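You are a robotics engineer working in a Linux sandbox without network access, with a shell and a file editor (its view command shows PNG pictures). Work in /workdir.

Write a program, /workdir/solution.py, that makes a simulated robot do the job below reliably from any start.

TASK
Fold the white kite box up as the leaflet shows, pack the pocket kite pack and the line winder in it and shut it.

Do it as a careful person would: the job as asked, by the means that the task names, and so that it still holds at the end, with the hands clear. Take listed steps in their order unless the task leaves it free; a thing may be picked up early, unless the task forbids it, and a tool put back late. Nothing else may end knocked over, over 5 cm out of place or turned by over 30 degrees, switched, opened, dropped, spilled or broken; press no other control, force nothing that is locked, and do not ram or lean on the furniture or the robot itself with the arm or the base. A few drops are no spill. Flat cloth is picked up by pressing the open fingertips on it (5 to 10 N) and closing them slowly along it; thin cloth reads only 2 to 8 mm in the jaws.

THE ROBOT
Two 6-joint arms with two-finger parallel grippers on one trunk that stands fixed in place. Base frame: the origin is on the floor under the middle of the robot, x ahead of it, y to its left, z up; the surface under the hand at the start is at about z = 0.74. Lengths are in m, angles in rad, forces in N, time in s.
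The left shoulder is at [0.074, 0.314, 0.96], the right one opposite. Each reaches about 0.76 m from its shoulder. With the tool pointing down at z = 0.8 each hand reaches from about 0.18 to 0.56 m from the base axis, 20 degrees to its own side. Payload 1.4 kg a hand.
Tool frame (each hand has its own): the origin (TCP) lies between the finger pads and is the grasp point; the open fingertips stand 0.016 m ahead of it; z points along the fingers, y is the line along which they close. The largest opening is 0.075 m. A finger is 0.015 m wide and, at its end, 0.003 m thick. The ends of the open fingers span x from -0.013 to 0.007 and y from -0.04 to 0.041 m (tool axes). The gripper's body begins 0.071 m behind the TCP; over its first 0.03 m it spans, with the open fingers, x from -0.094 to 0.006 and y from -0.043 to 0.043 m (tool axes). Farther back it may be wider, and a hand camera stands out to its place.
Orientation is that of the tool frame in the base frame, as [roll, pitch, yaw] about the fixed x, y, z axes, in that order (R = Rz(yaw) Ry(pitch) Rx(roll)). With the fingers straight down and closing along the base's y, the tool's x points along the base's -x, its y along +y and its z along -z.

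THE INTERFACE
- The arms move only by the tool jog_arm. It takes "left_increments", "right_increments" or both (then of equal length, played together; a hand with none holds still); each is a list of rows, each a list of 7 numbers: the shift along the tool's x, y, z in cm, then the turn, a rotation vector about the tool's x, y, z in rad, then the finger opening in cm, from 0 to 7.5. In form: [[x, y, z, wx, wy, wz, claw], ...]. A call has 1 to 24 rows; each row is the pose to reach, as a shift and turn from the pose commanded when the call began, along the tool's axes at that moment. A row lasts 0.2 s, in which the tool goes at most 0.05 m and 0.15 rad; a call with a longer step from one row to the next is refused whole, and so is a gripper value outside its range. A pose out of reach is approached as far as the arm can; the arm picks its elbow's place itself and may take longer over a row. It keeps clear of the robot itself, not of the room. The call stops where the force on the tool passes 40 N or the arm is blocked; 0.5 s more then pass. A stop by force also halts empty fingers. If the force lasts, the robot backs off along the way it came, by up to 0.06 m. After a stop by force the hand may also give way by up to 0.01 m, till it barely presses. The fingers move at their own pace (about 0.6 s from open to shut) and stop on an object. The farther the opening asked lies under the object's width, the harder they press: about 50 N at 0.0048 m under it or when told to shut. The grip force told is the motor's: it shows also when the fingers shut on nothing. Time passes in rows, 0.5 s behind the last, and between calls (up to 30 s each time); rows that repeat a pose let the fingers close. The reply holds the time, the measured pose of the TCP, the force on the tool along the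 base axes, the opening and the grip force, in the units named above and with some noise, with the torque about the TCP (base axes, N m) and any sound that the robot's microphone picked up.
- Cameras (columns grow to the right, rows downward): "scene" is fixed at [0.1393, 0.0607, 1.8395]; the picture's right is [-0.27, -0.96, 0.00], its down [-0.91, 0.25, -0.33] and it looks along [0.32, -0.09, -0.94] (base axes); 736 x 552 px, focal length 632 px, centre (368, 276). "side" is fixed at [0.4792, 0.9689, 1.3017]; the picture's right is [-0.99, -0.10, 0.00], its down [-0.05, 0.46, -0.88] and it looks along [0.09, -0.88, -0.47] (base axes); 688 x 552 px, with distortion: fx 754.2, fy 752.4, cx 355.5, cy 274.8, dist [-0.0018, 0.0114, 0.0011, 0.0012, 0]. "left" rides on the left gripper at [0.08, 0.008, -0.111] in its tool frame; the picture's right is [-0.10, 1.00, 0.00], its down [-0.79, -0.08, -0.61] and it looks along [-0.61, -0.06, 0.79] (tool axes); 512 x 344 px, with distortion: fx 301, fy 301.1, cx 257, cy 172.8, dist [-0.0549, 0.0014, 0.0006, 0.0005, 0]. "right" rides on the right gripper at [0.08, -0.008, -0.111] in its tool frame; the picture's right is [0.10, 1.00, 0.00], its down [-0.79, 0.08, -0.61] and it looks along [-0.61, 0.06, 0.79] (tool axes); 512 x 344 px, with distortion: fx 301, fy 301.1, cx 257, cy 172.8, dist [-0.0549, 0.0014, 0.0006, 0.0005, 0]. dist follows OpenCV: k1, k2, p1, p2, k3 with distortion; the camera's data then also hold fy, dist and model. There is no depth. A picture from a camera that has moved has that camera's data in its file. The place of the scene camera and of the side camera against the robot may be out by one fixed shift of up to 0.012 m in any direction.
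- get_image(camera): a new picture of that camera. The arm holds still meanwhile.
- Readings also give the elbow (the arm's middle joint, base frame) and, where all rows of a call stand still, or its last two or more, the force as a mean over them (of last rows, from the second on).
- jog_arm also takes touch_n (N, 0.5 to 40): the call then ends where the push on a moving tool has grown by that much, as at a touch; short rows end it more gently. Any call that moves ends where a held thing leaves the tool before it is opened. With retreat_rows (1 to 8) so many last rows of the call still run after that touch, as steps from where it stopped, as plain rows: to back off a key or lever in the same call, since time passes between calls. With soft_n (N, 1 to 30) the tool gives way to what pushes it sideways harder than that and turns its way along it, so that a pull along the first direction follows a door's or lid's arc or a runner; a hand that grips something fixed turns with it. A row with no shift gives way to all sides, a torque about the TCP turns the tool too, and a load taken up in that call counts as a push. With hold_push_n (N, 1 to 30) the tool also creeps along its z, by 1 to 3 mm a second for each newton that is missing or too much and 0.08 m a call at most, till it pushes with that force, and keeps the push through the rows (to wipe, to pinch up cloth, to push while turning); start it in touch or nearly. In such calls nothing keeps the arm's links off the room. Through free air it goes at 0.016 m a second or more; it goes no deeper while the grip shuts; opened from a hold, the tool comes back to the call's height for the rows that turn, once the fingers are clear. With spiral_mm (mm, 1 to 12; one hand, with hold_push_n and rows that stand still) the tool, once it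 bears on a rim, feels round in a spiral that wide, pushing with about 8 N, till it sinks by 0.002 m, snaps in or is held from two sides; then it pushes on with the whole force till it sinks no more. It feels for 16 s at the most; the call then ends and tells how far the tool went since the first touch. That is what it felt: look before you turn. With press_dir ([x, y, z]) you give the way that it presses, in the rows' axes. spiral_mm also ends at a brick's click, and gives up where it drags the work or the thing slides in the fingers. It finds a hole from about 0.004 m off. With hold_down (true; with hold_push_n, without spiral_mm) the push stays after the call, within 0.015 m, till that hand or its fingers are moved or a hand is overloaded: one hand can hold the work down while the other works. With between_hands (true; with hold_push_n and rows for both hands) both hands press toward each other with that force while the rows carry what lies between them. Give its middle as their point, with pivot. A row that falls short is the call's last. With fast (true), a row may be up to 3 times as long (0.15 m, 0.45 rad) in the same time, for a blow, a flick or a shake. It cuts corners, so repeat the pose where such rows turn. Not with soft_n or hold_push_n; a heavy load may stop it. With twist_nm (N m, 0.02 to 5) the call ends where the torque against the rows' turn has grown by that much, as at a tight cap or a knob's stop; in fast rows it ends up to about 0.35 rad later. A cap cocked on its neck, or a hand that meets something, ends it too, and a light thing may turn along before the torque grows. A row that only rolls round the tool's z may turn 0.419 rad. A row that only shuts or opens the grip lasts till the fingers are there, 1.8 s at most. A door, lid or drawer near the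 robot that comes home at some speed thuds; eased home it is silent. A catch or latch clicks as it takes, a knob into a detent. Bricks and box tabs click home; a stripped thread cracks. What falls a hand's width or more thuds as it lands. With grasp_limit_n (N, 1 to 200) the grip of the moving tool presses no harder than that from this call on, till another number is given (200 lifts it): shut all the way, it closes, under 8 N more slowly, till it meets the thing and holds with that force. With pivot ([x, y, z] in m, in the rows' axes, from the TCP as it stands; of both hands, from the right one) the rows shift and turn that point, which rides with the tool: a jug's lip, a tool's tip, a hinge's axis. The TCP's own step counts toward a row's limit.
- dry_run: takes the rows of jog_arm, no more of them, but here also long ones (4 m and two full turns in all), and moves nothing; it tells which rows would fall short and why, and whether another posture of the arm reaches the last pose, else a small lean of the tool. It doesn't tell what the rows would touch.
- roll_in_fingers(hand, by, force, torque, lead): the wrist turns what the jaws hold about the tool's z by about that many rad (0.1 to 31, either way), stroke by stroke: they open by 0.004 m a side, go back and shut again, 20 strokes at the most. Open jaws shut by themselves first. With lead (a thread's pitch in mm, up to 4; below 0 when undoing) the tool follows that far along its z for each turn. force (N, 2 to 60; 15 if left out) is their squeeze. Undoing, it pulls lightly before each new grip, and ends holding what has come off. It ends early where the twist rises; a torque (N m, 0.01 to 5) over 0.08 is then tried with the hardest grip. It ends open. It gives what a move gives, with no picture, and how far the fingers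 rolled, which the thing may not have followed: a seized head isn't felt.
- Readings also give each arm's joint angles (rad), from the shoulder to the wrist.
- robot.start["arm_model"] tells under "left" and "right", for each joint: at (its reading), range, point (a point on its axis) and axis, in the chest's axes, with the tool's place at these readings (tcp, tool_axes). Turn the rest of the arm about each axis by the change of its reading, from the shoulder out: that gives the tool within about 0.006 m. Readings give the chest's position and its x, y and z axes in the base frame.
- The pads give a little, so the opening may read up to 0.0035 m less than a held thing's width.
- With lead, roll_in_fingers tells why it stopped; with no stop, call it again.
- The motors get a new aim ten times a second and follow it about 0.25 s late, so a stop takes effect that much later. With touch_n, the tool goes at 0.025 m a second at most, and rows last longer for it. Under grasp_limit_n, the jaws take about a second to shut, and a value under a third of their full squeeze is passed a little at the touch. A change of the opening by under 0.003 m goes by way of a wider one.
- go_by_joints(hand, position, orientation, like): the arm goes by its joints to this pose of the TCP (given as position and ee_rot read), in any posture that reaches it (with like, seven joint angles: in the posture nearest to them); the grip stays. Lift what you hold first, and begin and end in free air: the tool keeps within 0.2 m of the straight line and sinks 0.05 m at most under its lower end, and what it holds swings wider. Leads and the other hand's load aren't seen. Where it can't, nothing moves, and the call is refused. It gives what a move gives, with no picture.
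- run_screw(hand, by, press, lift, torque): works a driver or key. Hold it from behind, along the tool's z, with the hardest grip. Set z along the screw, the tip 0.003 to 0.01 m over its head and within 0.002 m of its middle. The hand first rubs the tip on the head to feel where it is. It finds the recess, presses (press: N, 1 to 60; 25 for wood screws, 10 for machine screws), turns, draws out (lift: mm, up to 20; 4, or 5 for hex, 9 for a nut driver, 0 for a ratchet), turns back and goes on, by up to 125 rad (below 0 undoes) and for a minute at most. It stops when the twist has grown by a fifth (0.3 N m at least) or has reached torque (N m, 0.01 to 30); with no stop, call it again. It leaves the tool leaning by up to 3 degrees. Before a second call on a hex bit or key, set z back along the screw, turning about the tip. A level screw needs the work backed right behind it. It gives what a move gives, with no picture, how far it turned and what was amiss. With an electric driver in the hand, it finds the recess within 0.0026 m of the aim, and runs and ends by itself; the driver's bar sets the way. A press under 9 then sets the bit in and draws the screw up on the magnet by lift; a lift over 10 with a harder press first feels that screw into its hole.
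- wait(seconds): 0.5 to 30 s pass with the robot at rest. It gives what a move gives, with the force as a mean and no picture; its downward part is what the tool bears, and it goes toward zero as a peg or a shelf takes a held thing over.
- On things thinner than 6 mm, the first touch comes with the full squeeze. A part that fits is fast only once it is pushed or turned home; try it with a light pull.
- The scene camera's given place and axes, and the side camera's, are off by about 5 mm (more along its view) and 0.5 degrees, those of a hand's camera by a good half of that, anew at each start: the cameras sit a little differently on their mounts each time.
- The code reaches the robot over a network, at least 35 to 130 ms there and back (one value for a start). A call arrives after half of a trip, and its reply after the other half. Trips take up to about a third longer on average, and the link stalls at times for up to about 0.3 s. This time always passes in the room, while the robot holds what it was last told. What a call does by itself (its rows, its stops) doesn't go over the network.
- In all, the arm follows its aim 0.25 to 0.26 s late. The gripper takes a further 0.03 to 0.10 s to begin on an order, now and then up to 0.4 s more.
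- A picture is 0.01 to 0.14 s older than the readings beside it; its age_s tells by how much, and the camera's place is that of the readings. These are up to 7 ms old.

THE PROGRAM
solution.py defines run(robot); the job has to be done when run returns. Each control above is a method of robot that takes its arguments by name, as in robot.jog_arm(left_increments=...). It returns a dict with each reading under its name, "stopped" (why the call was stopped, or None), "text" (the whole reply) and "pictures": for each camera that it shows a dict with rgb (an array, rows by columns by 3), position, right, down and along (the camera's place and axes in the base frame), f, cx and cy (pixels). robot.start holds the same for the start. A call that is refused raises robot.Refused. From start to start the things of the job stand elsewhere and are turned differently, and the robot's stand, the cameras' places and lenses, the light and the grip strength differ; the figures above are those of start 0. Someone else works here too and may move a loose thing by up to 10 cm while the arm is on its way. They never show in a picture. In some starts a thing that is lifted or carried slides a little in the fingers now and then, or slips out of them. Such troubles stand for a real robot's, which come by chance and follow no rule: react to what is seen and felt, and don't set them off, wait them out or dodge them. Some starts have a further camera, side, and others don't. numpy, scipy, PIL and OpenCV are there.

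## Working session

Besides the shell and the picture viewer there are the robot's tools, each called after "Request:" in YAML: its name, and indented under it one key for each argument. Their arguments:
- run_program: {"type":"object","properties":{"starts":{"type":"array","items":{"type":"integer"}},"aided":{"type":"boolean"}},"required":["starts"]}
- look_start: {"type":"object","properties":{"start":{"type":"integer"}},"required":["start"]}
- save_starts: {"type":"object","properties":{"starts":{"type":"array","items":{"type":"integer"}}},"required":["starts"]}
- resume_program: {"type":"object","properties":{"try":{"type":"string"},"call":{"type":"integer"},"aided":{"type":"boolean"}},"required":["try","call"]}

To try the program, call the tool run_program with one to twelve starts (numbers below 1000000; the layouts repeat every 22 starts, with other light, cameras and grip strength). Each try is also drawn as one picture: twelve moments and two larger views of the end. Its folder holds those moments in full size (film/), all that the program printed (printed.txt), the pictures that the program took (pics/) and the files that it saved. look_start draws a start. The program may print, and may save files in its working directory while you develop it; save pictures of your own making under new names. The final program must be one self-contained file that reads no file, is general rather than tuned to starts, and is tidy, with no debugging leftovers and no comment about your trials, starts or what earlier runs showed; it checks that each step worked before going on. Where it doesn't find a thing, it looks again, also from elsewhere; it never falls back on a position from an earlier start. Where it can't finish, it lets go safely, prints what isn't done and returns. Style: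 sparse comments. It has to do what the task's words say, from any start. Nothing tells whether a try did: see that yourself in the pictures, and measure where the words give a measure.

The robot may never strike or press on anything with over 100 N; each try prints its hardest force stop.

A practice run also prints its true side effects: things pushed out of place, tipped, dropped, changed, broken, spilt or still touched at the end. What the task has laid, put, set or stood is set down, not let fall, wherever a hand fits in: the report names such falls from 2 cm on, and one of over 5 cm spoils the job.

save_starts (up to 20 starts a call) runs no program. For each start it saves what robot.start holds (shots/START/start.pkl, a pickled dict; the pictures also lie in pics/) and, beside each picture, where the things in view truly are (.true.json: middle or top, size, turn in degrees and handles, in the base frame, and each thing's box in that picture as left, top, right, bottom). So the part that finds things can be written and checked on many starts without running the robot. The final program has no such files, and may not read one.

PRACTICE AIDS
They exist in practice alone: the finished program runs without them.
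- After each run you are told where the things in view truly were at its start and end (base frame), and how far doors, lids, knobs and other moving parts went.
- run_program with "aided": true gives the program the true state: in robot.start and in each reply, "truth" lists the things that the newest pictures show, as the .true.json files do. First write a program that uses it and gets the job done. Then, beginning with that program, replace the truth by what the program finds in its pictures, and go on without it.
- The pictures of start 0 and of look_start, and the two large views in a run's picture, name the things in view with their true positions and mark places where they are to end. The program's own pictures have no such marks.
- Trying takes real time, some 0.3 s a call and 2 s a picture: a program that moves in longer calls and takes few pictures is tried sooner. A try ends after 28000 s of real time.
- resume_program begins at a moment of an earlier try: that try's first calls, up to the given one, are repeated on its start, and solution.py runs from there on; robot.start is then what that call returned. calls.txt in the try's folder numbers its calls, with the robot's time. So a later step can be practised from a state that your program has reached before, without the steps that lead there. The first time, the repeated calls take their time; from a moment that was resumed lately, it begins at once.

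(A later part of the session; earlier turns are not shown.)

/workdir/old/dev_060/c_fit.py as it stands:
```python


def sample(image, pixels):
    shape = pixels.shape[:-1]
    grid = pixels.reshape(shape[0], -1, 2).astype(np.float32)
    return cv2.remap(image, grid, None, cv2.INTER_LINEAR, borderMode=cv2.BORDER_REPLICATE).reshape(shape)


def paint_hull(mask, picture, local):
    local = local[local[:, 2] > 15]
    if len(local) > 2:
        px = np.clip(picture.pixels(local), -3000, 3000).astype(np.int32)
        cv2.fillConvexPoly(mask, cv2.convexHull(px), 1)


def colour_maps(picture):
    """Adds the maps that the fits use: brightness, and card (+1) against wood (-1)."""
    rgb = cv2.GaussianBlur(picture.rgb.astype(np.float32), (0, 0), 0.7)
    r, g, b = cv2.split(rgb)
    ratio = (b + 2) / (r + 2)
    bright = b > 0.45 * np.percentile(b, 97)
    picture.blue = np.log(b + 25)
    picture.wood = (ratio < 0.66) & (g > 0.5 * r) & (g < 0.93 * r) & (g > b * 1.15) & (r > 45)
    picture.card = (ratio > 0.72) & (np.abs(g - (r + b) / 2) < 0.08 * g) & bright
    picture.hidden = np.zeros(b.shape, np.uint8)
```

```bash
cd /workdir && cat dev/c_fit.py
```

```text
def sample(image, pixels):
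    if not pixels.size:
        return np.zeros(pixels.shape[:-1], image.dtype)
    grid = pixels.reshape(len(pixels), -1, 2).astype(np.float32)
    return cv2.remap(image, grid, None, cv2.INTER_LINEAR).reshape(pixels.shape[:-1])


class View:
    """A picture, its camera's pose, and maps of what is card, what is red and what the robot hides."""

    def __init__(self, data):
        self.T = pose(frame(data["along"], data["right"]), 1000 * np.array(data["position"]))
        self.f = vec(data["f"], data.get("fy", data["f"]))
        self.centre = vec(data["cx"], data["cy"]) - 0.5
        self.dist = np.array(data.get("dist", np.zeros(5)), float)
        r, g, b = cv2.split(cv2.GaussianBlur(np.asarray(data["rgb"], np.float32), (0, 0), 0.6) + 6)
        warm, cool = np.log(r / g), np.log(b / r)
        wood = (warm > 0.15) & (warm < 0.6) & (cool < -0.55) & (r > 60)
        if wood.sum() < 500:
            wood = cool <= np.percentile(cool, 5)
        lit = np.clip(4 * r / np.median(r[wood]) - 1.2, 0, 1)
        self.card = np.clip((cool - np.median(cool[wood]) - 0.45) / 0.2, -1, 1) * lit
        red = (r + b - 2 * g) / (r + g + b)
        self.red = np.clip((red - np.median(red[wood]) / 2 - 0.04) / 0.07, 0, 1) * lit
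        self.blue = b + 14
        self.free = np.zeros(b.shape, np.float32)
        self.free[2:-2, 2:-2] = 1

    def pixels(self, local):
        """Pixels of points given in the camera's own frame."""
        xy = np.clip(local[..., :2] / np.maximum(local[..., 2:], 1.0), -8, 8)
        k1, k2, p1, p2, k3 = self.dist
        x, y = xy[..., 0], xy[..., 1]
        r2 = np.minimum(x * x + y * y, 2.0)
        gain = 1 + r2 * (k1 + r2 * (k2 + r2 * k3))
        out = np.stack([x * gain + 2 * p1 * x * y + p2 * (r2 + 2 * x * x),
                        y * gain + p1 * (r2 + 2 * y * y) + 2 * p2 * x * y], -1)
        return out * self.f + self.centre

    def project(self, points):
        return self.pixels(apply(inverse(self.T), points))

    def hide(self, points, border=0):
        local = apply(inverse(self.T), points)
        if (local[:, 2] > 15).sum() > 2:
            hull = cv2.convexHull(self.pixels(local[local[:, 2] > 15]).astype(np.int32))
            cv2.fillConvexPoly(self.free, hull, 0)
            cv2.polylines(self.free, [hull], True, 0, 2 * border + 1)

    def from_above(self, maps, middle, size, step):
        """Maps resampled on a level grid round a point; also gives the grid."""
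        xs, ys = (np.arange(-s, s + 1e-6, step) for s in size)
        grid = middle + np.stack([*np.meshgrid(xs, ys, indexing="ij"), np.zeros((len(xs), len(ys)))], -1)
        pixels = self.project(grid)
        return [sample(m * self.free, pixels) for m in maps], grid

    def edges(self, poses, chosen=slice(None)):
        """Edges that run from light card to dark: rim index, point, direction to the dark, and whether on the outline."""
        index, eye = np.arange(len(RIM_PANEL))[chosen], self.T[:3, 3]
        T = np.array(poses)[RIM_PANEL[index]]
        point, out = (np.einsum("nij,nj->ni", T[:, :3, :3], a[index]) for a in (RIM_POINT, RIM_NORMAL))
        point += T[:, :3, 3]
        depth = np.linalg.norm(eye - point, axis=1, keepdims=True)
        face, cut = (((eye - point) * a).sum(1, keepdims=True) / depth for a in (T[:, :3, 2], out))
        front = np.sign(face) * T[:, :3, 2]
        away = (out * np.abs(face) - front * cut) / np.hypot(face, cut)
        pixel = depth / self.f[0]
        inner, outer = first_hit(poses, eye, np.vstack([point - (1 + pixel) * away, point + (2 + 2 * pixel) * away])).reshape(2, -1)
        seen = np.minimum(inner, outer) > 1 - (5 + 3 * pixel[:, 0]) / depth[:, 0] / np.maximum(np.abs(face[:, 0]), 0.25)
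        dark = (RIM_ACROSS[index] < 0) & (cut[:, 0] > 0.4) & ~RIM_SLOT[index]
        near = seen & np.isfinite(inner) & (np.isinf(outer) | dark | (RIM_SLOT[index] & (np.abs(face[:, 0]) > 0.6)))
        far = seen & dark & np.isfinite(outer)
        return (np.r_[index[near], index[far]], np.vstack([(point + HALF * front)[near], (point - HALF * front)[far]]),
                np.vstack([away[near], -away[far]]), np.r_[(np.isinf(outer) & ~RIM_SLOT[index])[near], np.zeros(far.sum(), bool)])

    def drops(self, points, away, reach):
        """How sharply the blue falls along each direction, by offset in pixels; also the pixels to a mm."""
        pixels = self.project(points)
        direction = self.project(points + away) - pixels
        scale = np.linalg.norm(direction, axis=1) + 1e-6
        offsets = np.arange(-reach - 1, reach + 1.01, 0.5)
        line = pixels[:, None] + offsets[:, None] * (direction / scale[:, None])[:, None]
        blue = sample(self.blue, line) + 1
        drop = (blue[:, :-4] - blue[:, 4:]) / np.maximum(blue[:, :-4], blue[:, 4:])
        usable = (sample(self.free, line) > 0.99).all(1) & (apply(inverse(self.T), points)[:, 2] > 40)
        return offsets[2:-2], drop, scale, usable

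    def matches(self, poses, reach, chosen):
        """Edges found in the picture: rim index, response to a twist (pixels), offset (pixels), share found."""
        index, points, away, _ = self.edges(poses, chosen)
        offsets, drop, scale, usable = self.drops(points, away, reach)
        rows = np.arange(len(index))
        best = np.clip((np.minimum(drop, 0.3 + 0.2 * drop) * (1 - 0.4 * (offsets / reach) ** 2)).argmax(1), 1, len(offsets) - 2)
        before, peak, after = (drop[rows, best + k] for k in (-1, 0, 1))
        offset = offsets[best] + np.clip(0.25 * (after - before) / np.maximum(2 * peak - before - after, 1e-3), -0.5, 0.5)
        found = usable & (peak > 0.12)
        twist = np.hstack([np.cross(points, away), away]) * scale[:, None]
        return index[found], twist[found], offset[found], index[usable]


def twist_of(point, axis):
    """Twist of a turn by one degree."""
    return np.radians(np.r_[axis, np.cross(point, axis)])


def shifted(T, x):
    """T moved by three turns (degrees) and three shifts in its own frame."""
    return T @ pose(rotvec(np.radians(x[:3])), x[3:])


def own_twists(T):
    return np.array([twist_of(T[:3, 3], a) for a in T[:3, :3].T] + [np.r_[0, 0, 0, a] for a in T[:3, :3].T]).T


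def fit(views, box, slack, camera_slack, reaches, chosen=slice(None)):
    """Fits the box and the cameras to the pictures' edges. slack gives the spread of what may change: "turn" and
    "shift" of the box, creases by name. Returns the box, the matrix of certainty and the edges that agree."""
    names = [name for name in slack if name in PANELS]
    spread = np.r_[slack.get("turn", 1e-3), [slack.get("shift", 1e-3)] * 2, [slack[n] for n in names],
                   np.tile(np.repeat(camera_slack, 3), len(views))]
    x, first, homes, count = np.zeros(len(spread)), box, [view.T for view in views], 3 + len(names)
    for reach in reaches:
        poses = box.poses()
        twists = np.column_stack([own_twists(box.T)[:, 2:5]] + [twist_of(C[:3, 3], C[:3, 0]) for C in map(box.crease, names)])
        rows, offsets, used, tried = [], [], [], []
        for k, view in enumerate(views):
            index, twist, offset, usable = view.matches(poses, reach, chosen)
            J = np.zeros((len(index), len(x)))
            J[:, :count] = twist @ twists * np.array([RIM_MOVED[n][index] for n in ["base"] * 3 + names]).T
            J[:, count + 6 * k:count + 6 * k + 6] = -twist @ own_twists(view.T)
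            for store, value in zip((rows, offsets, used, tried), (J, offset, index, usable)):
                store.append(value)
        J, offset, step = np.vstack(rows), np.concatenate(offsets), np.zeros(len(x))
        for tolerance in reach / 5 * vec(3, 2, 1, 1):
            weight = 0.5 / (1 + ((offset - J @ step) / tolerance) ** 2) ** 2 / max(1, reach / 4) ** 2
            certainty = J.T @ (weight[:, None] * J) + np.diag(spread ** -2)
            step = np.linalg.solve(certainty, J.T @ (weight * offset) - x / spread ** 2)
        x += step
        box = Box(shifted(first.T, np.r_[0, 0, x[:3], 0]), first.bent({n: first.angle(n) + d for n, d in zip(names, x[3:])}).angles)
        for view, home, move in zip(views, homes, x[count:].reshape(-1, 6)):
            view.T = shifted(home, move)
    agree = np.concatenate(used)[np.abs(offset - J @ step) < 1.3]
    return box, certainty, [np.bincount(RIM_PANEL[a], minlength=len(NAMES)) for a in (agree, np.concatenate(tried))]


def aim_camera(view, box):
    """Finds the camera's pose from the flat blank. Returns how certain it is, or None."""
    index, points, away, keep = view.edges(box.poses())
    keep &= np.arange(len(index)) % 2 == 0
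    gap = np.linalg.norm(points[keep] - view.T[:3, 3], axis=1, keepdims=True) / 70
    card = cv2.GaussianBlur(view.card * view.free, (0, 0), 2)
    turns = Rotation.from_rotvec(np.radians(list(product(np.arange(-10, 10.1), np.arange(-10, 10.1), (-6, -3, 0, 3, 6))))).as_matrix()
    inner, outer = (sample(card, view.pixels(apply(inverse(view.T), points[keep] + s * gap * away[keep]) @ turns)).sum(1) for s in (-1, 1))
    view.T = view.T @ pose(turns[(inner - outer).argmax()])
    _, certainty, (agree, tried) = fit([view], box, {}, (20, 50), (14, 10, 6, 4, 3, 3))
    return certainty[3:, 3:] if agree.sum() > max(80, 0.55 * tried.sum()) else None


def search(view, box, shift, spin, chosen=slice(None)):
    """Slides and turns the box till its outline parts card from wood best."""
    _, points, away, outline = view.edges(box.poses(), chosen)
    step = max(4.0, shift / 12)
    stride = max(1, outline.sum() // 120)
    points, away = points[outline][::stride], away[outline][::stride]
    card = cv2.GaussianBlur(view.card * view.free, (0, 0), step / 4)
    shifts = np.array([(x, y, 0) for x, y in product(np.arange(-shift, shift + 0.1, step), repeat=2)])
    best = (-np.inf, box)
    for angle in np.arange(-spin, spin + 0.1, step / 2):
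        T = about(box.T[:3, 3], EZ, angle)
        inner, outer = (sample(card, view.project(apply(T, points + s * step * away) + shifts[:, None])).sum(1) for s in (-1, 1))
        score = (inner - outer) * (1 - 0.1 * np.linalg.norm(shifts, axis=1) / shift - 0.1 * abs(angle) / spin)
        if score.max() > best[0]:
            best = (score.max(), Box(pose(None, shifts[score.argmax()]) @ T @ box.T, box.angles))
    return best[1]


def support(views, box, chosen):
    """How clearly the pictures show these edges where the box would have them."""
    poses, total = box.poses(), 0.0
    for view in views:
        _, points, away, outline = view.edges(poses, chosen)
        _, drop, scale, usable = view.drops(points, away, 2)
        inner, outer = (sample(view.card, view.project(points + s * away / scale[:, None])) for s in (-3, 4))
        colour = np.minimum(inner, 0) - 0.5 * outline * np.maximum(outer, 0)
        total += (usable * (np.minimum(drop.max(1), 0.35) / 0.35 - 0.4 + 0.6 * colour)).sum()
    return total


def scan(views, box, name, low, high):
    """The angle of one crease that the pictures bear out best."""
    C = inverse(box.crease(name))
    lever = max(np.linalg.norm(apply(C @ T, np.c_[o, np.zeros(len(o))])[:, 1:], axis=1).max()
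                for n, T, o in zip(NAMES, box.poses(), OUTLINES) if n in carried(name))
    angles = np.arange(low, high, np.clip(260 / lever, 1.5, 4))
    scores = [support(views, box.bent({name: a}), RIM_MOVED[name]) - 0.03 * abs(a - box.angle(name)) for a in angles]
    return box.bent({name: angles[np.argmax(scores)]})


def track(views, box, ranges, shift=24, spin=8):
    """Follows the box after a stroke; ranges names the creases that it has worked, with the angles they may have."""
    steady = ~np.any([RIM_MOVED[name] for name in ranges] + [RIM_PANEL < 0], 0)
    box = search(views[0], box, shift, spin)
    loose = {name: 5 for name in NAMES[1:] if abs(box.angle(name)) > 3}
    box = fit(views, box, {"turn": 3, "shift": 6, **{n: 6 for n in loose if n in ("front", "back", "lid") and n not in ranges}},
              (0.03, 0.2), (8, 5), steady)[0]
    for name, (low, high) in ranges.items():
        box = scan(views, box, name, low, high)
    slack = {"turn": 2, "shift": 4, **loose, **{name: 4 for name in ranges}}
    box, _, (agree, tried) = fit(views, box, slack, (0.1, 0.6), (6, 4, 3, 3))
    return box, agree.sum() / (tried.sum() + 20)


def match_shape(maps, grid, paint, radius, yaws):
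    """Place and turn at which the weights that paint gives for (u, v) fit the maps best, and how well (1 = fully)."""
    step = grid[1, 0, 0] - grid[0, 0, 0]
    count = int(radius / step)
    x, y = np.meshgrid(*[step * np.arange(-count, count + 1)] * 2, indexing="ij")
    best = (-np.inf, None)
    for yaw in yaws:
        weights = paint(x * cosd(yaw) + y * sind(yaw), y * cosd(yaw) - x * sind(yaw))
        parts = [cv2.matchTemplate(m, w.astype(np.float32), cv2.TM_CCORR) for m, w in zip(maps, weights)]
        score = 0.6 * np.min(parts, 0) + 0.4 * np.mean(parts, 0)
        i, j = np.unravel_index(score.argmax(), score.shape)
        if score[i, j] > best[0]:
            best = (score[i, j], pose(turn(EZ, yaw), grid[i + count, j + count]))
    return best


def find_blank(view):
    shape = np.zeros((600, 600), np.uint8)
    for outline in OUTLINES:
        cv2.fillPoly(shape, [np.round(outline + (300, 220)).astype(np.int32)], 1)
    core, halo = (f(shape, np.ones((37, 37), np.uint8)) for f in (cv2.erode, cv2.dilate))
    bands = ((shape - core) / (shape - core).sum() - (halo - shape) / (halo - shape).sum()).astype(np.float32) * 25 / 2
    maps, grid = view.from_above([view.card], vec(480, 50, TABLE + 3), (500, 750), 5)
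    score, T = match_shape(maps, grid, lambda u, v: [sample(bands, np.stack([u + 300, v + 300], -1))], 280, range(0, 360, 5))
    return Box(T @ pose(None, (0, -80, -3))) if score > 0.4 else None


PACK, WINDER = "pocket kite pack", "line winder"
SIZES = {PACK: vec(130, 46, 19), WINDER: vec(116, 44, 17)}


def find_thing(view, name, middle, size, step, yaws, on_card=False):
    """The pack is half red and half white; the winder is white between red ends."""
    length, width, _ = SIZES[name] / 2

    def paint(u, v):
        def patch(low, high, half):
            return np.clip(np.minimum(np.minimum(u - low, high - u), half - np.abs(v)) / step + 0.5, 0, 1)

        if name == PACK:
            parts = patch(-length, 0, width), patch(0, length / 2, width), patch(length / 2, length, width)
        else:
            parts = patch(-44, 44, 18.5), patch(-length, -46, width), patch(46, length, width)
        ring = patch(-length - 9, length + 9, width + 9) - patch(-length, length, width)
        return [part / part.sum() - ring / ring.sum() * (k > 0 or not on_card) for k, part in enumerate(parts)]

    maps = np.maximum(view.card, 0) * (1 - view.red), view.red, view.red
    maps, grid = view.from_above(maps, middle, np.add(size, 82), step)
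    return match_shape(maps, grid, paint, 82, yaws)
```

```bash
cd /workdir && cat dev/d_robot.py dev/e_room.py
```

```text
STIFFNESS = vec(78, 78, 78, 12, 11, 11)
DEADBAND = np.radians([0.24, 0.7, 0.42, 0.4, 0.42, 0.41])
SAG = np.radians([0, 0.05, 0.05, 0.72, 0.3, 0])
FLEX = np.radians([0.05, 0.055, 0.03, 0.3, 0.34, 0.33])
TIP = pose(None, (0, 0, 15))


class Trouble(Exception):
    pass


class Step:
    """Pose of the point between the fingertips, opening, and the force that the hand is to exert there."""

    def __init__(self, T, opening=None, force=(0, 0, 0), torque=(0, 0, 0)):
        self.T, self.opening, self.wrench = T, opening, np.r_[force, torque].astype(float)

    def toward(self, other, s):
        wrench = self.wrench + s * (other.wrench - self.wrench)
        return Step(blend(self.T, other.T, s), other.opening, wrench[:3], wrench[3:])


class Arm:
    """One soft arm: turns wanted poses and forces into commands, and readings into true poses."""

    def __init__(self, start, hand):
        self.hand, self.side = hand, SIDE[hand]
        self.kin = Kinematics(start, hand)
        self.offsets, self.lead = np.zeros(6), np.zeros(6)
        self.shift = np.zeros(3)
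        self.read(start)
        self.adopt()

    def read(self, reply):
        R = Rotation.from_euler("xyz", reply[self.hand + "_ee_rot"]).as_matrix()
        self.reading = pose(R, 1000 * np.array(reply[self.hand + "_position"]))
        self.joints = self.kin.solve(self.reading)[0]
        self.width = 1000 * reply[self.hand + "_width"]

    def adopt(self):
        self.command, self.wanted = self.reading, self.joints
        self.aim = Step(self.pose, self.width)

    def jacobian(self, q):
        links = self.kin.links(q)
        tip = (links[-1] @ self.kin.home @ TIP)[:3, 3]
        axes = np.array([T[:3, :3] @ a for T, a in zip(links, self.kin.axes)])
        points = np.array([apply(T, p) for T, p in zip(links, self.kin.points)])
        return np.hstack([np.cross(axes, tip - points) / 1000, axes]).T

    def sag(self, q):
        kin, links = self.kin, self.kin.links(q)
        masses = ((1, 1.47, (kin.points[1] + kin.points[2]) / 2), (2, 0.98, (kin.points[2] + kin.points[3]) / 2),
                  (3, 0.47, kin.wrist - vec(20, 0, 20)), (4, 0.4, kin.wrist), (5, 0.7, apply(kin.home, (-40, 0, -90))))
        torque = np.zeros(6)
        for j in range(1, 5):
            moment = sum(m * (apply(links[i], c) - apply(links[j], kin.points[j])) for i, m, c in masses if i >= j)
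            axis = links[j][:3, :3] @ kin.axes[j]
            torque[j] = 0.00981 * (axis[1] * moment[0] - axis[0] * moment[1])
        return SAG * torque

    @property
    def load(self):
        """Joint torques beyond friction."""
        lag = self.kin.solve(self.command)[0] - self.joints
        return STIFFNESS * (lag - np.clip(lag, -DEADBAND, DEADBAND))

    @property
    def force(self):
        return np.linalg.lstsq(self.jacobian(self.joints)[:3].T, self.load, rcond=None)[0]

    @property
    def pose(self):
        return self.pose_at(self.joints)

    def pose_at(self, q):
        return pose(None, self.shift) @ self.kin.tool(q + self.offsets + self.sag(q) - FLEX * self.load) @ TIP

    def joints_for(self, T):
        q = self.kin.solve(pose(None, -self.shift) @ T @ inverse(TIP))[0]
        return q - self.offsets - self.sag(q)

    def margin(self, T):
        true = self.kin.solve(T @ inverse(TIP))[1]
        return true if true < -0.05 else self.kin.solve(self.kin.tool(self.joints_for(T)))[1]

    def command_for(self, step):
        """Call in the order of the path: the command leads each joint by its friction."""
        q = self.joints_for(step.T)
        self.lead = np.clip(self.lead + 3 * (q - self.wanted), -DEADBAND, DEADBAND)
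        self.wanted = q
        return self.kin.tool(q + self.lead + (self.jacobian(q).T @ step.wrench) * (1 / STIFFNESS + FLEX))


class Rig:
    """Moves the hands along true poses."""

    def __init__(self, robot):
        self.robot = robot
        self.arms = {hand: Arm(robot.start, hand) for hand in HANDS}
        self.clicks = 0

    def note(self, reply):
        for arm in self.arms.values():
            arm.read(reply)
        self.reply = reply
        self.clicks += reply["text"].count("click")
        return reply

    def swing(self, arm, T):
        step = Step(T, arm.aim.opening)
        command = arm.command_for(step)
        angles = Rotation.from_matrix(command[:3, :3]).as_euler("xyz")
        self.note(self.robot.go_by_joints(hand=arm.hand, position=(command[:3, 3] / 1000).tolist(),
                                          orientation=angles.tolist()))
        arm.command, arm.aim = command, step

    def move(self, paths, speed=100.0, rest=0, **options):
        """paths: {arm: [Step, ...]}, played together. speed is in mm/s."""
        rows = {arm: [] for arm in paths}
        now = {arm: arm.aim for arm in paths}
        for i in range(max(len(path) for path in paths.values())):
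            goal, count = {}, 1
            for arm, path in paths.items():
                a, b = now[arm], path[min(i, len(path) - 1)]
                goal[arm] = b = Step(b.T, a.opening if b.opening is None else b.opening, b.wrench[:3], b.wrench[3:])
                D = inverse(a.T) @ b.T
                travel = np.linalg.norm(D[:3, 3]) + 2 * np.linalg.norm((b.wrench - a.wrench)[:3])
                count = max(count, travel / (0.2 * speed),
                            np.linalg.norm(log_rot(D[:3, :3])) / min(0.12, 0.04 + speed / 1000))
            count = int(np.ceil(count - 1e-3))
            for arm in paths:
                rows[arm] += [now[arm].toward(goal[arm], k / count) for k in range(1, count + 1)]
            now = goal
        for arm in paths:
            rows[arm] += rows[arm][-1:] * rest
            worst = min(arm.margin(step.T) for step in rows[arm])
            if worst < 0:
                print("out of reach", arm.hand, round(worst, 2))
        return self.play(rows, **options)

    def play(self, rows, **options):
        first, total = 0, len(next(iter(rows.values())))
        while first < total:
            call, ends = dict(options), {}
            for arm, path in rows.items():
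                back, call[arm.hand + "_increments"], last = inverse(arm.command), [], np.eye(4)
                for step in path[first:first + 24]:
                    ends[arm] = (arm.command_for(step), step)
                    D = back @ ends[arm][0]
                    jump = inverse(last) @ D
                    share = min(1, 48 / (np.linalg.norm(jump[:3, 3]) + 1e-6), 0.145 / (np.linalg.norm(log_rot(jump[:3, :3])) + 1e-6))
                    last = blend(last, D, share)
                    row = [*(last[:3, 3] / 10), *log_rot(last[:3, :3]), np.clip(step.opening, 0, 75) / 10]
                    call[arm.hand + "_increments"].append([float(x) for x in row])
                ends[arm] = (arm.command @ last, step)
            reply = self.note(self.robot.jog_arm(**call))
            for arm in rows:
                arm.command, arm.aim = ends[arm]
            if reply["stopped"] or "out of reach" in reply["text"]:
                for arm in rows:
                    arm.adopt()
                row = re.search(r"stopped in row (\d+).*left the tool", reply["text"])
                if not row:
                    return False
                first += max(int(row.group(1)) - 1, 1) - 24
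            first += 24
        return True


PLATFORM = vec(160, 945)
BACK_OF_ROOM = 675.0
BALL = np.array([unit(v) for v in product((-1, 0, 1), repeat=3) if any(v)])


def arm_balls(arm, T, opening):
    """Balls (x, y, z, radius) that cover the hand and the forearm."""
    finger = ((0, 2, -5, 5), (-4, 3, -18, 9), (-9, 4, -34, 13), (-24, 4, -46, 13), (-10, 9, -62, 18), (-38, 9, -68, 18))
    balls = [(x, s * (opening / 2 + y), z, r) for x, y, z, r in finger for s in (1, -1)]
    balls += [(x, y, -105, 23) for x in (-74, -44, -14) for y in (-25, 25)]
    balls += [(-44, 0, -145, 36), (-44, 0, -185, 40), (88, 0, -132, 32), (35, 0, -140, 16)]
    balls = np.array(balls, float)
    balls[:, :3] = apply(T, balls[:, :3])
    links = arm.kin.links(arm.kin.solve(T @ inverse(TIP))[0])
    elbow, pitch = (apply(links[j], arm.kin.points[j]) for j in (2, 3))
    return np.vstack([balls] + [np.r_[pitch + s * (elbow - pitch), 42] for s in np.linspace(0, 1, 5)])


def room_clearance(balls):
    x, z, r = balls[:, 0], balls[:, 2], balls[:, 3]
    platform = np.hypot(np.maximum(x - PLATFORM[0], 0), np.maximum(z - PLATFORM[1], 0))
    leaflet = np.hypot(np.maximum(BACK_OF_ROOM - x, 0), np.maximum(z - TABLE - 280, 0))
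    return (np.minimum(np.minimum(platform + 15, leaflet), z - TABLE) - r).min()


def ball_gap(a, b):
    return (np.linalg.norm(a[:, None, :3] - b[:, :3], axis=2) - a[:, 3:] - b[:, 3]).min()


def raised(T, height):
    return pose(T[:3, :3], T[:3, 3] + height * EZ)


def backed(T, distance):
    return T @ pose(None, (0, 0, -distance))


def leaning(azimuth, elevation, flip=1):
    """Hand whose wrist lies toward this azimuth from its fingertips; with flip 1 the camera is on top."""
    out = vec(cosd(azimuth), sind(azimuth), 0)
    return frame(-out * cosd(elevation) - EZ * sind(elevation), flip * (EZ * cosd(elevation) - out * sind(elevation)))


class Pilot(Rig):
    """Takes a hand through free air, round the box, the things and the other arm."""

    def __init__(self, robot):
        super().__init__(robot)
        self.box = None
        self.things = {}

    def other(self, arm):
        return self.arms["right" if arm.side > 0 else "left"]

    def clearance(self, arm, poses, opening):
        mate = self.other(arm)
        fixed = arm_balls(mate, mate.aim.T, mate.width)
        balls = np.vstack([arm_balls(arm, T, opening) for T in poses])
        gaps = [room_clearance(balls), ball_gap(balls, fixed) - 20]
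        if self.box is not None:
            gaps.append((self.box.distance(balls[:, :3]) - balls[:, 3]).min())
        for T in self.things.values():
            gaps.append(ball_gap(balls, np.array([np.r_[apply(T, (x, 0, -8)), 30] for x in (-45, -15, 15, 45)])))
        return min(gaps)

    def joint_line(self, arm, A, B):
        a, b = (arm.kin.solve(T @ inverse(TIP))[0] for T in (A, B))
        count = int(max(np.abs(b - a).max() / 0.11, np.linalg.norm(B[:3, 3] - A[:3, 3]) / 35)) + 1
        return [arm.kin.tool(a + (b - a) * k / count) @ TIP for k in range(1, count + 1)]

    def rest_pose(self, arm):
        """Beside the box, which the hand's camera sees from there."""
        return pose(frame((0, -0.14 * arm.side, -1), (-0.2, arm.side, 0)), (385, 275 * arm.side, TABLE + 175))

    def route(self, arm, goal, opening):
        start, best = arm.aim.T, None
        rest = self.rest_pose(arm)
        need = min(18, self.clearance(arm, [start], opening) - 2, self.clearance(arm, [goal], opening) - 2)
        options = [[]] + [[raised(start, a), raised(goal, b)] for a, b in ((40, 40), (90, 0), (0, 90), (90, 90), (150, 150))]
        options += [[backed(start, a), backed(goal, b)] for a, b in ((60, 0), (0, 60), (60, 60))]
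        options += [[out, rest, into] for out in (start, raised(start, 70), backed(start, 70))
                    for into in (goal, raised(goal, 70), backed(goal, 70))]
        for vias in options:
            if min([arm.margin(T) for T in vias], default=1) < 0.03:
                continue
            ends = [start] + vias + [goal]
            path = [T for A, B in zip(ends, ends[1:]) if not np.allclose(A, B) for T in self.joint_line(arm, A, B)]
            gap = self.clearance(arm, path or [goal], opening)
            if gap >= need:
                return path
            if best is None or gap > best[0]:
                best = (gap, path)
        if best[0] < min(need, 0) - 8:
            raise Trouble(f"no free way for the {arm.hand} hand")
        return best[1]

    def travel(self, arm, goal, opening=None, speed=200.0):
        if arm.margin(goal) < 0:
            raise Trouble(f"a pose is out of the {arm.hand} hand's reach")
        grip = {} if opening is None else {"grasp_limit_n": 60}
        for _ in range(3):
            path = self.route(arm, goal, max(opening or 0, arm.width)) or [goal]
            if self.move({arm: [Step(T, opening) for T in path]}, speed, **grip):
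                if grip and abs(arm.width - opening) > 3:
                    self.move({arm: [Step(goal, opening)]}, rest=6)
                return
            self.move({arm: [Step(raised(arm.aim.T, 15))]})
        raise Trouble(f"the {arm.hand} hand is held up on its way")

    def park(self, *arms):
        for arm in arms or self.arms.values():
            if not np.allclose(arm.aim.T, self.rest_pose(arm)):
                self.travel(arm, self.rest_pose(arm))
```

```bash
cd /workdir && cat dev/f_sight.py dev/x_dev.py dev/e1.py dev/mk.sh dev/log.sh
```

```text
class Camera:
    """Where a camera is said to be (on its tool or in the room), and how far it truly is from there."""

    def __init__(self, data, arm):
        self.arm, self.error = arm, np.zeros(6)
        self.given = View(data).T if arm is None else inverse(arm.reading) @ View(data).T
        self.spread = np.repeat((0.5, 8) if arm is None else (0.3, 3.5), 3)

    @property
    def mount(self):
        return shifted(self.given, self.error)


class Watcher(Pilot):
    """Calibrates arms and cameras on the flat blank and keeps track of the box and the things."""

    def __init__(self, robot):
        super().__init__(robot)
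        self.cameras = {name: Camera(data, self.arms.get(name)) for name, data in robot.start["pictures"].items()
                        if name in ("scene", *HANDS)}
        self.sightings, self.places = [], []

    def shoot(self, name):
        camera, view = self.cameras[name], View(self.robot.get_image(camera=name)["pictures"][name])
        if camera.arm is None:
            view.joints, view.T = None, camera.mount
        else:
            view.joints = camera.arm.kin.solve(view.T @ inverse(camera.given))[0]
            view.T = camera.arm.pose_at(view.joints) @ inverse(TIP) @ camera.mount
        for arm in self.arms.values():
            for hull in gripper_hulls(arm.width):
                view.hide(apply(arm.pose @ inverse(TIP), hull), 6)
            if arm is not camera.arm:
                for *middle, radius in arm_balls(arm, arm.pose, arm.width)[18:]:
                    view.hide(middle + 1.1 * radius * BALL)
        return view

    def clear_view(self):
        for arm in self.arms.values():
            self.travel(arm, pose(frame(-EZ, -EX), (230, 560 * arm.side, TABLE + 230)), 0)

    def facing(self, arm, target, azimuth, elevation, roll, distance, above=12.0):
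        """Hand pose from which the hand's camera sees the target over the fingers."""
        R = leaning(azimuth, elevation) @ turn(EZ, roll)
        return pose(R @ turn(EX, -above), target - distance * R[:, 2]) @ inverse(self.cameras[arm.hand].mount) @ TIP

    def spread_poses(self, arm, count):
        """Poses that show the blank and differ widely in their joint angles, in a handy order."""
        target = apply(self.box.T, (0, 50, 0))
        poses = [self.facing(arm, target, *c) for c in product(range(0, 360, 30), (48, 65, 85), range(0, 360, 40), (250, 330))]
        poses = [T for T in poses if arm.margin(T) > 0.2 and room_clearance(arm_balls(arm, T, 0)) > 55]
        joints = np.array([arm.joints_for(T) for T in poses])
        scaled = (joints - joints.mean(0)) / joints.std(0)
        chosen = [np.linalg.norm(scaled, axis=1).argmax()]
        while len(chosen) < count:
            chosen.append(np.linalg.norm(scaled[:, None] - scaled[chosen], axis=2).min(1).argmax())
        now = arm.joints
        while chosen:
            nearest = min(chosen, key=lambda i: np.abs(joints[i] - now).max())
            chosen.remove(nearest)
            now = joints[nearest]
            yield poses[nearest]

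    def sight(self, name):
        """Notes where a camera is as seen from the flat blank."""
        view = self.shoot(name)
        certainty = aim_camera(view, self.box)
        if certainty is not None:
            noise = np.diag(np.repeat((0.01, 0.1) if view.joints is None else (0.07, 0.35), 3) ** 2)
            weight = np.linalg.cholesky(np.linalg.inv(np.linalg.inv(certainty) + noise)).T
            self.sightings.append((name, view.joints, len(self.places) - 1, inverse(self.box.T) @ view.T, weight))
        return certainty is not None

    def calibrate(self, count):
        """Looks at the blank from many poses, then solves for the joints' and the cameras' errors."""
        self.places.append(self.box.T)
        self.sight("scene")
        for arm in self.arms.values():
            home = arm.aim.T
            for T in self.spread_poses(arm, count):
                self.travel(arm, T, 0)
                self.sight(arm.hand)
            self.travel(arm, home)
        self.solve()

    def solve(self):
        arms, cameras = list(self.arms.values()), list(self.cameras.values())
        spread = np.concatenate([np.full(12, 2.5)] + [c.spread for c in cameras] + [(3, 30, 30)] * len(self.places))
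        sagged = [q if q is None else q + self.arms[name].sag(q) for name, q, *_ in self.sightings]

        def take(x):
            for holder, part in zip(arms + cameras, x[:12 + 6 * len(cameras)].reshape(-1, 6)):
                setattr(holder, *(("offsets", np.radians(part)) if holder in arms else ("error", part.copy())))
            return [shifted(T, np.r_[0, 0, d, 0]) for T, d in zip(self.places, x[12 + 6 * len(cameras):].reshape(-1, 3))]

        def misses(x):
            places, out = take(x), [x / spread]
            for (name, _, place, seen, weight), q in zip(self.sightings, sagged):
                camera = self.cameras[name]
                T = camera.mount if q is None else camera.arm.kin.tool(q + camera.arm.offsets) @ camera.mount
                E = inverse(places[place] @ seen) @ T
                out.append(weight @ np.r_[np.degrees(log_rot(E[:3, :3])), E[:3, 3]])
            return np.concatenate(out)

        self.result = least_squares(misses, np.zeros(len(spread)), loss="soft_l1", f_scale=2, x_scale=spread, ftol=1e-4)
        self.box.T = take(self.result.x)[-1]
        for arm in arms:
            arm.aim = Step(arm.pose, arm.aim.opening)

    def look(self, ranges={}, busy=()):
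        """Brings the box up to date; hands that are not busy draw back to look at it."""
        self.park(*[arm for arm in self.arms.values() if arm not in busy])
        self.follow([self.shoot("scene")] + [self.shoot(arm.hand) for arm in self.arms.values() if arm not in busy], ranges)

    def follow(self, views, ranges):
        homes = [view.T for view in views]
        box, share = track(views, self.box, ranges)
        if share < 0.55:
            for view, home in zip(views, homes):
                view.T = home
            box, share = max((box, share), track(views, self.box, ranges, 120, 45), key=lambda found: found[1])
        if share < 0.3:
            raise Trouble("the box is not seen where it should be")
        self.box, self.share = box, share

    def find_box(self):
        for _ in range(3):
            view = self.shoot("scene")
            box = find_blank(view)
            if box:
                self.box = fit([view], box, {"turn": 5, "shift": 20}, (0.01, 0.1), (8, 5, 3))[0]
                return
            self.clear_view()
        raise Trouble("the flat box is not found")

    def find(self, name):
        """Looks for a thing on the table: from above with the arms out of the way, then with the hands' cameras."""
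        def views():
            yield self.shoot("scene")
            self.clear_view()
            yield self.shoot("scene")
            for arm, y in product(self.arms.values(), (200, 450)):
                self.travel(arm, pose(frame(-EZ, -EX), (330, y * arm.side, TABLE + 240)))
                yield self.shoot(arm.hand)

        for view in views():
            score, T = find_thing(view, name, vec(500, 0, TABLE + SIZES[name][2] / 2), (240, 720), 4, range(0, 360, 8))
            if score > 0.5:
                self.things[name] = self.pin(view, name, T)[1]
                return view
        raise Trouble(f"the {name} is not found")

    def pin(self, view, name, T, size=12, on_card=False):
        """Refines the pose of a thing that is about at T."""
        yaws = heading(T[:3, 0]) + np.arange(-12, 12.1, 1.5)
        return find_thing(view, name, T[:3, 3], (size, size), 1.5, yaws, on_card)

import pickle, os, sys, time, copy, traceback, builtins
np.set_printoptions(precision=1,suppress=True,linewidth=160)
LOGF=open('log.txt','w')
def print(*a,**k):
    builtins.print(*a,**k,file=LOGF); LOGF.flush()
NCALL=[0]; OPT={'probe':(),'override':True,'stop':None}
LONG={'front wall':'front','back wall':'back','lid':'lid','tuck flap':'tuck'}
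for _s,_n in ((1,'right'),(-1,'left')):
    for _k,_v in {'front ear':'front ear','back ear':'back ear','lid wing':'wing','outer wall':'outer','wall top':'top','inner wall':'inner'}.items(): LONG[f'{_n} {_k}']=(_v,_s)
TRUE={'T':None,'angles':{},'things':{},'fresh':set(),'tilt':0}; RAW=[]
def absorb(tr):
    for x in tr or []:
        n=x['name']
        if n=='white kite box': TRUE['T']=pose(turn(EZ,x['yaw']),(x['centre'][0]*1000,x['centre'][1]*1000,740)); TRUE['tilt']=x['tilt']; TRUE['fresh'].add('T')
        elif n[15:] in LONG: TRUE['angles'][LONG[n[15:]]]=x['now']; TRUE['fresh'].add(LONG[n[15:]])
        elif n in SIZES: TRUE['things'][n]=(1000*np.array(x['centre']),x['yaw'],x.get('tilt'))
class Counting:
    def __init__(s,r): s.r=r; s.start=r.start; s.Refused=r.Refused; absorb(r.start.get('truth'))
    def __getattr__(s,n):
        def f(**k):
            NCALL[0]+=1; r=getattr(s.r,n)(**k)
            if n=='get_image': absorb(r.get('truth')); RAW[:]=[r['pictures'][k['camera']]]
            else: TRUE['fresh']=set()
            return r
        return f
_note=Rig.note
def note(self,reply):
    ex=[l[:110] for l in reply['text'].split('\n') if l and not l.startswith(('left_','right_','time','chest','stops so','left joints','right joints'))]
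    if ex: print('  NOTE',NCALL[0],sys._getframe(3).f_code.co_name,*ex)
    return _note(self,reply)
Rig.note=note
def short(n): return n if isinstance(n,str) else ''.join(w[0] for w in n[0].split())+'+-'[n[1]<0]
LAST={}
def fmt(est=None):
    A=TRUE['angles']; T=TRUE['T']
    if T is None: return f"{est.T[:2,3].round().astype(int).tolist()} {heading(est.T[:3,0]):.0f} "+' '.join(f'{short(k)}={v:.0f}' for k,v in est.angles.items() if abs(v-LAST.get(k,0))>1.4 and not LAST.update({k:v})) if est else ''
    ch=[k for k in NAMES if k in TRUE['fresh'] and (abs(A[k]-LAST.get(k,0))>1.4 or est and abs(est.angle(k)-A[k])>2.5)]; LAST.update({k:A[k] for k in ch})
    s=f"{T[:2,3].round().astype(int).tolist()} {heading(T[:3,0]):.0f}"+(f" tilt {TRUE['tilt']}" if TRUE['tilt']>1 else '')
    if est: s+=f" e{(est.T-T)[:2,3].round().astype(int).tolist()}{wrap(heading(est.T[:3,0])-heading(T[:3,0])):+.0f}"
    return s+' '+' '.join(f'{short(k)}={A[k]:.0f}'+(f'({est.angle(k)-A[k]:+.0f})' if est and abs(est.angle(k)-A[k])>1.5 else '') for k in ch)
def show(arm,B,tag=''):
    t=lambda T: (inverse(B)@T)[:3,3]
    print(tag,arm.hand[0],'tip',t(arm.pose),'aim',t(arm.aim.T),'F',B[:3,:3].T@arm.force,'w',round(arm.width,1))
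def probe(self,tag):
    if not tag.startswith(tuple(OPT['probe'])):
        if tag.startswith('slid'): print('   ',tag)
        return
    for c in ('scene','side'): self.robot.get_image(camera=c)
    print(NCALL[0],' ',tag,fmt())
    for a in self.arms.values():
        if a.aim.T[2,3]<900: show(a,self.box.T,'     ')
Pilot.probe=probe
_shoot=Watcher.shoot
def shoot(self,name):
    v=_shoot(self,name); d=dict(RAW[0]); d['rgb']=cv2.imencode('.jpg',np.asarray(d['rgb'],np.uint8),[1,96,cv2.IMWRITE_JPEG_SAMPLING_FACTOR,cv2.IMWRITE_JPEG_SAMPLING_FACTOR_444])[1]; v.raw=(d,v.T,cv2.imencode('.png',v.free.astype('u1'))[1]); return v
Watcher.shoot=shoot
_follow=Watcher.follow; LOOKS=open('looks.pkl','wb')
def follow(self,views,ranges):
    prior=self.box; t=time.process_time()
    try: _follow(self,views,ranges)
    except Trouble as e:
        if not OPT['override']: raise
        self.share=0
    if TRUE['T'] is not None:
        pickle.dump((NCALL[0],[v.raw for v in views],(prior.T,prior.angles),ranges,copy.deepcopy(TRUE)),LOOKS); LOOKS.flush()
    print(NCALL[0],sys._getframe(2).f_code.co_name if sys._getframe(2).f_code.co_name!='expect' else sys._getframe(3).f_code.co_name,fmt(self.box),f'q{self.share:.2f}')
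    if OPT['override'] and TRUE['T'] is not None:
        bad=[k for k in TRUE['fresh'] if k!='T' and abs(self.box.angle(k)-TRUE['angles'][k])>7]
        if 'T' in TRUE['fresh'] and (np.linalg.norm((self.box.T-TRUE['T'])[:2,3])>14 or abs(wrap(heading(self.box.T[:3,0])-heading(TRUE['T'][:3,0])))>4): self.box.T=TRUE['T']; bad.append('T')
        if bad: print('  TRACKFAIL',*map(short,bad)); self.box=self.box.bent({k:TRUE['angles'][k] for k in bad if k!='T'})
Watcher.follow=follow
def after(cls,name,f):
    old=getattr(cls,name)
    def new(self,*a,**k):
        r=old(self,*a,**k); f(self,r,*a); return r
    setattr(cls,name,new)
after(Watcher,'find_box',lambda s,r:print(NCALL[0],'blank',fmt(s.box)))
after(Watcher,'solve',lambda s,r:print(NCALL[0],'cal',len(s.sightings),round(s.result.cost),fmt(s.box),*[s.cameras[h].error[3:] for h in HANDS]))
def tt(n): return (TRUE['things'][n][0].round().astype(int).tolist(),*TRUE['things'][n][1:]) if n in TRUE['things'] else ''
after(Watcher,'find',lambda s,r,n:print(NCALL[0],'find',n[-4:],s.things[n][:2,3].round().astype(int).tolist(),round(heading(s.things[n][:3,0])),tt(n)))
after(Packer,'take',lambda s,r,a,n:print(NCALL[0],'take',r,round(a.width,1),tt(n)))
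after(Job,'pack',lambda s,r,n,*a:print('    in box',*[(apply(inverse(TRUE['T']),p).round().astype(int).tolist(),round(wrap(y-heading(TRUE['T'][:3,0]))),t) for p,y,t in TRUE['things'].values()]))
def save(job,k):
    robot,job.robot=job.robot,None; reply,job.reply=job.reply,None; job.result=None
    def plain(o): return {n:(plain(v) if isinstance(v,(Arm,Camera,Box,Step,Kinematics)) else v) for n,v in o.__dict__.items() if n!='arm'}
    pickle.dump(dict(k=k,call=NCALL[0],start={n:v for n,v in robot.start.items() if n!='truth'} if not os.path.exists('start.pkl') else None,arms={h:{n:getattr(a,n) for n in ('offsets','lead','shift','command','wanted','reading','joints','width')} for h,a in job.arms.items()},
        aims={h:(a.aim.T,a.aim.opening,a.aim.wrench) for h,a in job.arms.items()},cams={n:c.error for n,c in job.cameras.items()},box=(job.box.T,job.box.angles),things=job.things,
        extra={n:v for n,v in job.__dict__.items() if n in('sightings','places','clicks','held','done')},true=TRUE),open(f'state{k}.pkl','wb'))
    open('start.pkl','w'); job.robot,job.reply=robot,reply
def restore(robot,run,k):
    import glob
    d=pickle.load(open(f'/workdir/runs/{run}/state{k}.pkl','rb')); st=next(s for s in (pickle.load(open(f,'rb'))['start'] for f in sorted(glob.glob(f'/workdir/runs/{run}/state*.pkl'))) if s)
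    robot=Counting(robot); robot.start=st; job=Job(robot); NCALL[0]=d['call']; TRUE.update(d['true'])
    for h,a in job.arms.items(): a.__dict__.update(d['arms'][h]); T,o,w=d['aims'][h]; a.aim=Step(T,o,w[:3],w[3:])
    for n,c in job.cameras.items(): c.error=d['cams'][n]
    job.box=Box(*d['box']); job.things=d['things']; job.__dict__.update(d['extra']); job.reply=None; return job
def go(job,first=0,last=99):
    try:
        for k,(what,step) in enumerate(job.steps()):
            if first<=k<=last:
                step(); save(job,k+1); print(f'== state{k+1} at call {NCALL[0]}: {what} (cpu {time.process_time():.0f})')
        print('DONE')
    except Exception as e:
        print('FAILED',NCALL[0],repr(e),[f'{f.name}:{f.lineno}' for f in traceback.extract_tb(e.__traceback__)[1:]])
        for c in ('scene','side'): job.robot.get_image(camera=c)
        print('   ',fmt())
def run(robot):
    go(Job(Counting(robot)))
#!/bin/bash
cd /workdir/dev; cat [a-w]_*.py > /dev/null; cat $(ls [a-s]_*.py) x_dev.py $1 > ../solution.py; python3 -m py_compile ../solution.py; date
#!/bin/bash
d=$(ls -d /workdir/runs/* | sort -t/ -k4 -n | tail -${2:-1}); for r in $d; do echo == $r; cut -c1-220 $r/log.txt | tail -${1:-40}; done
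```

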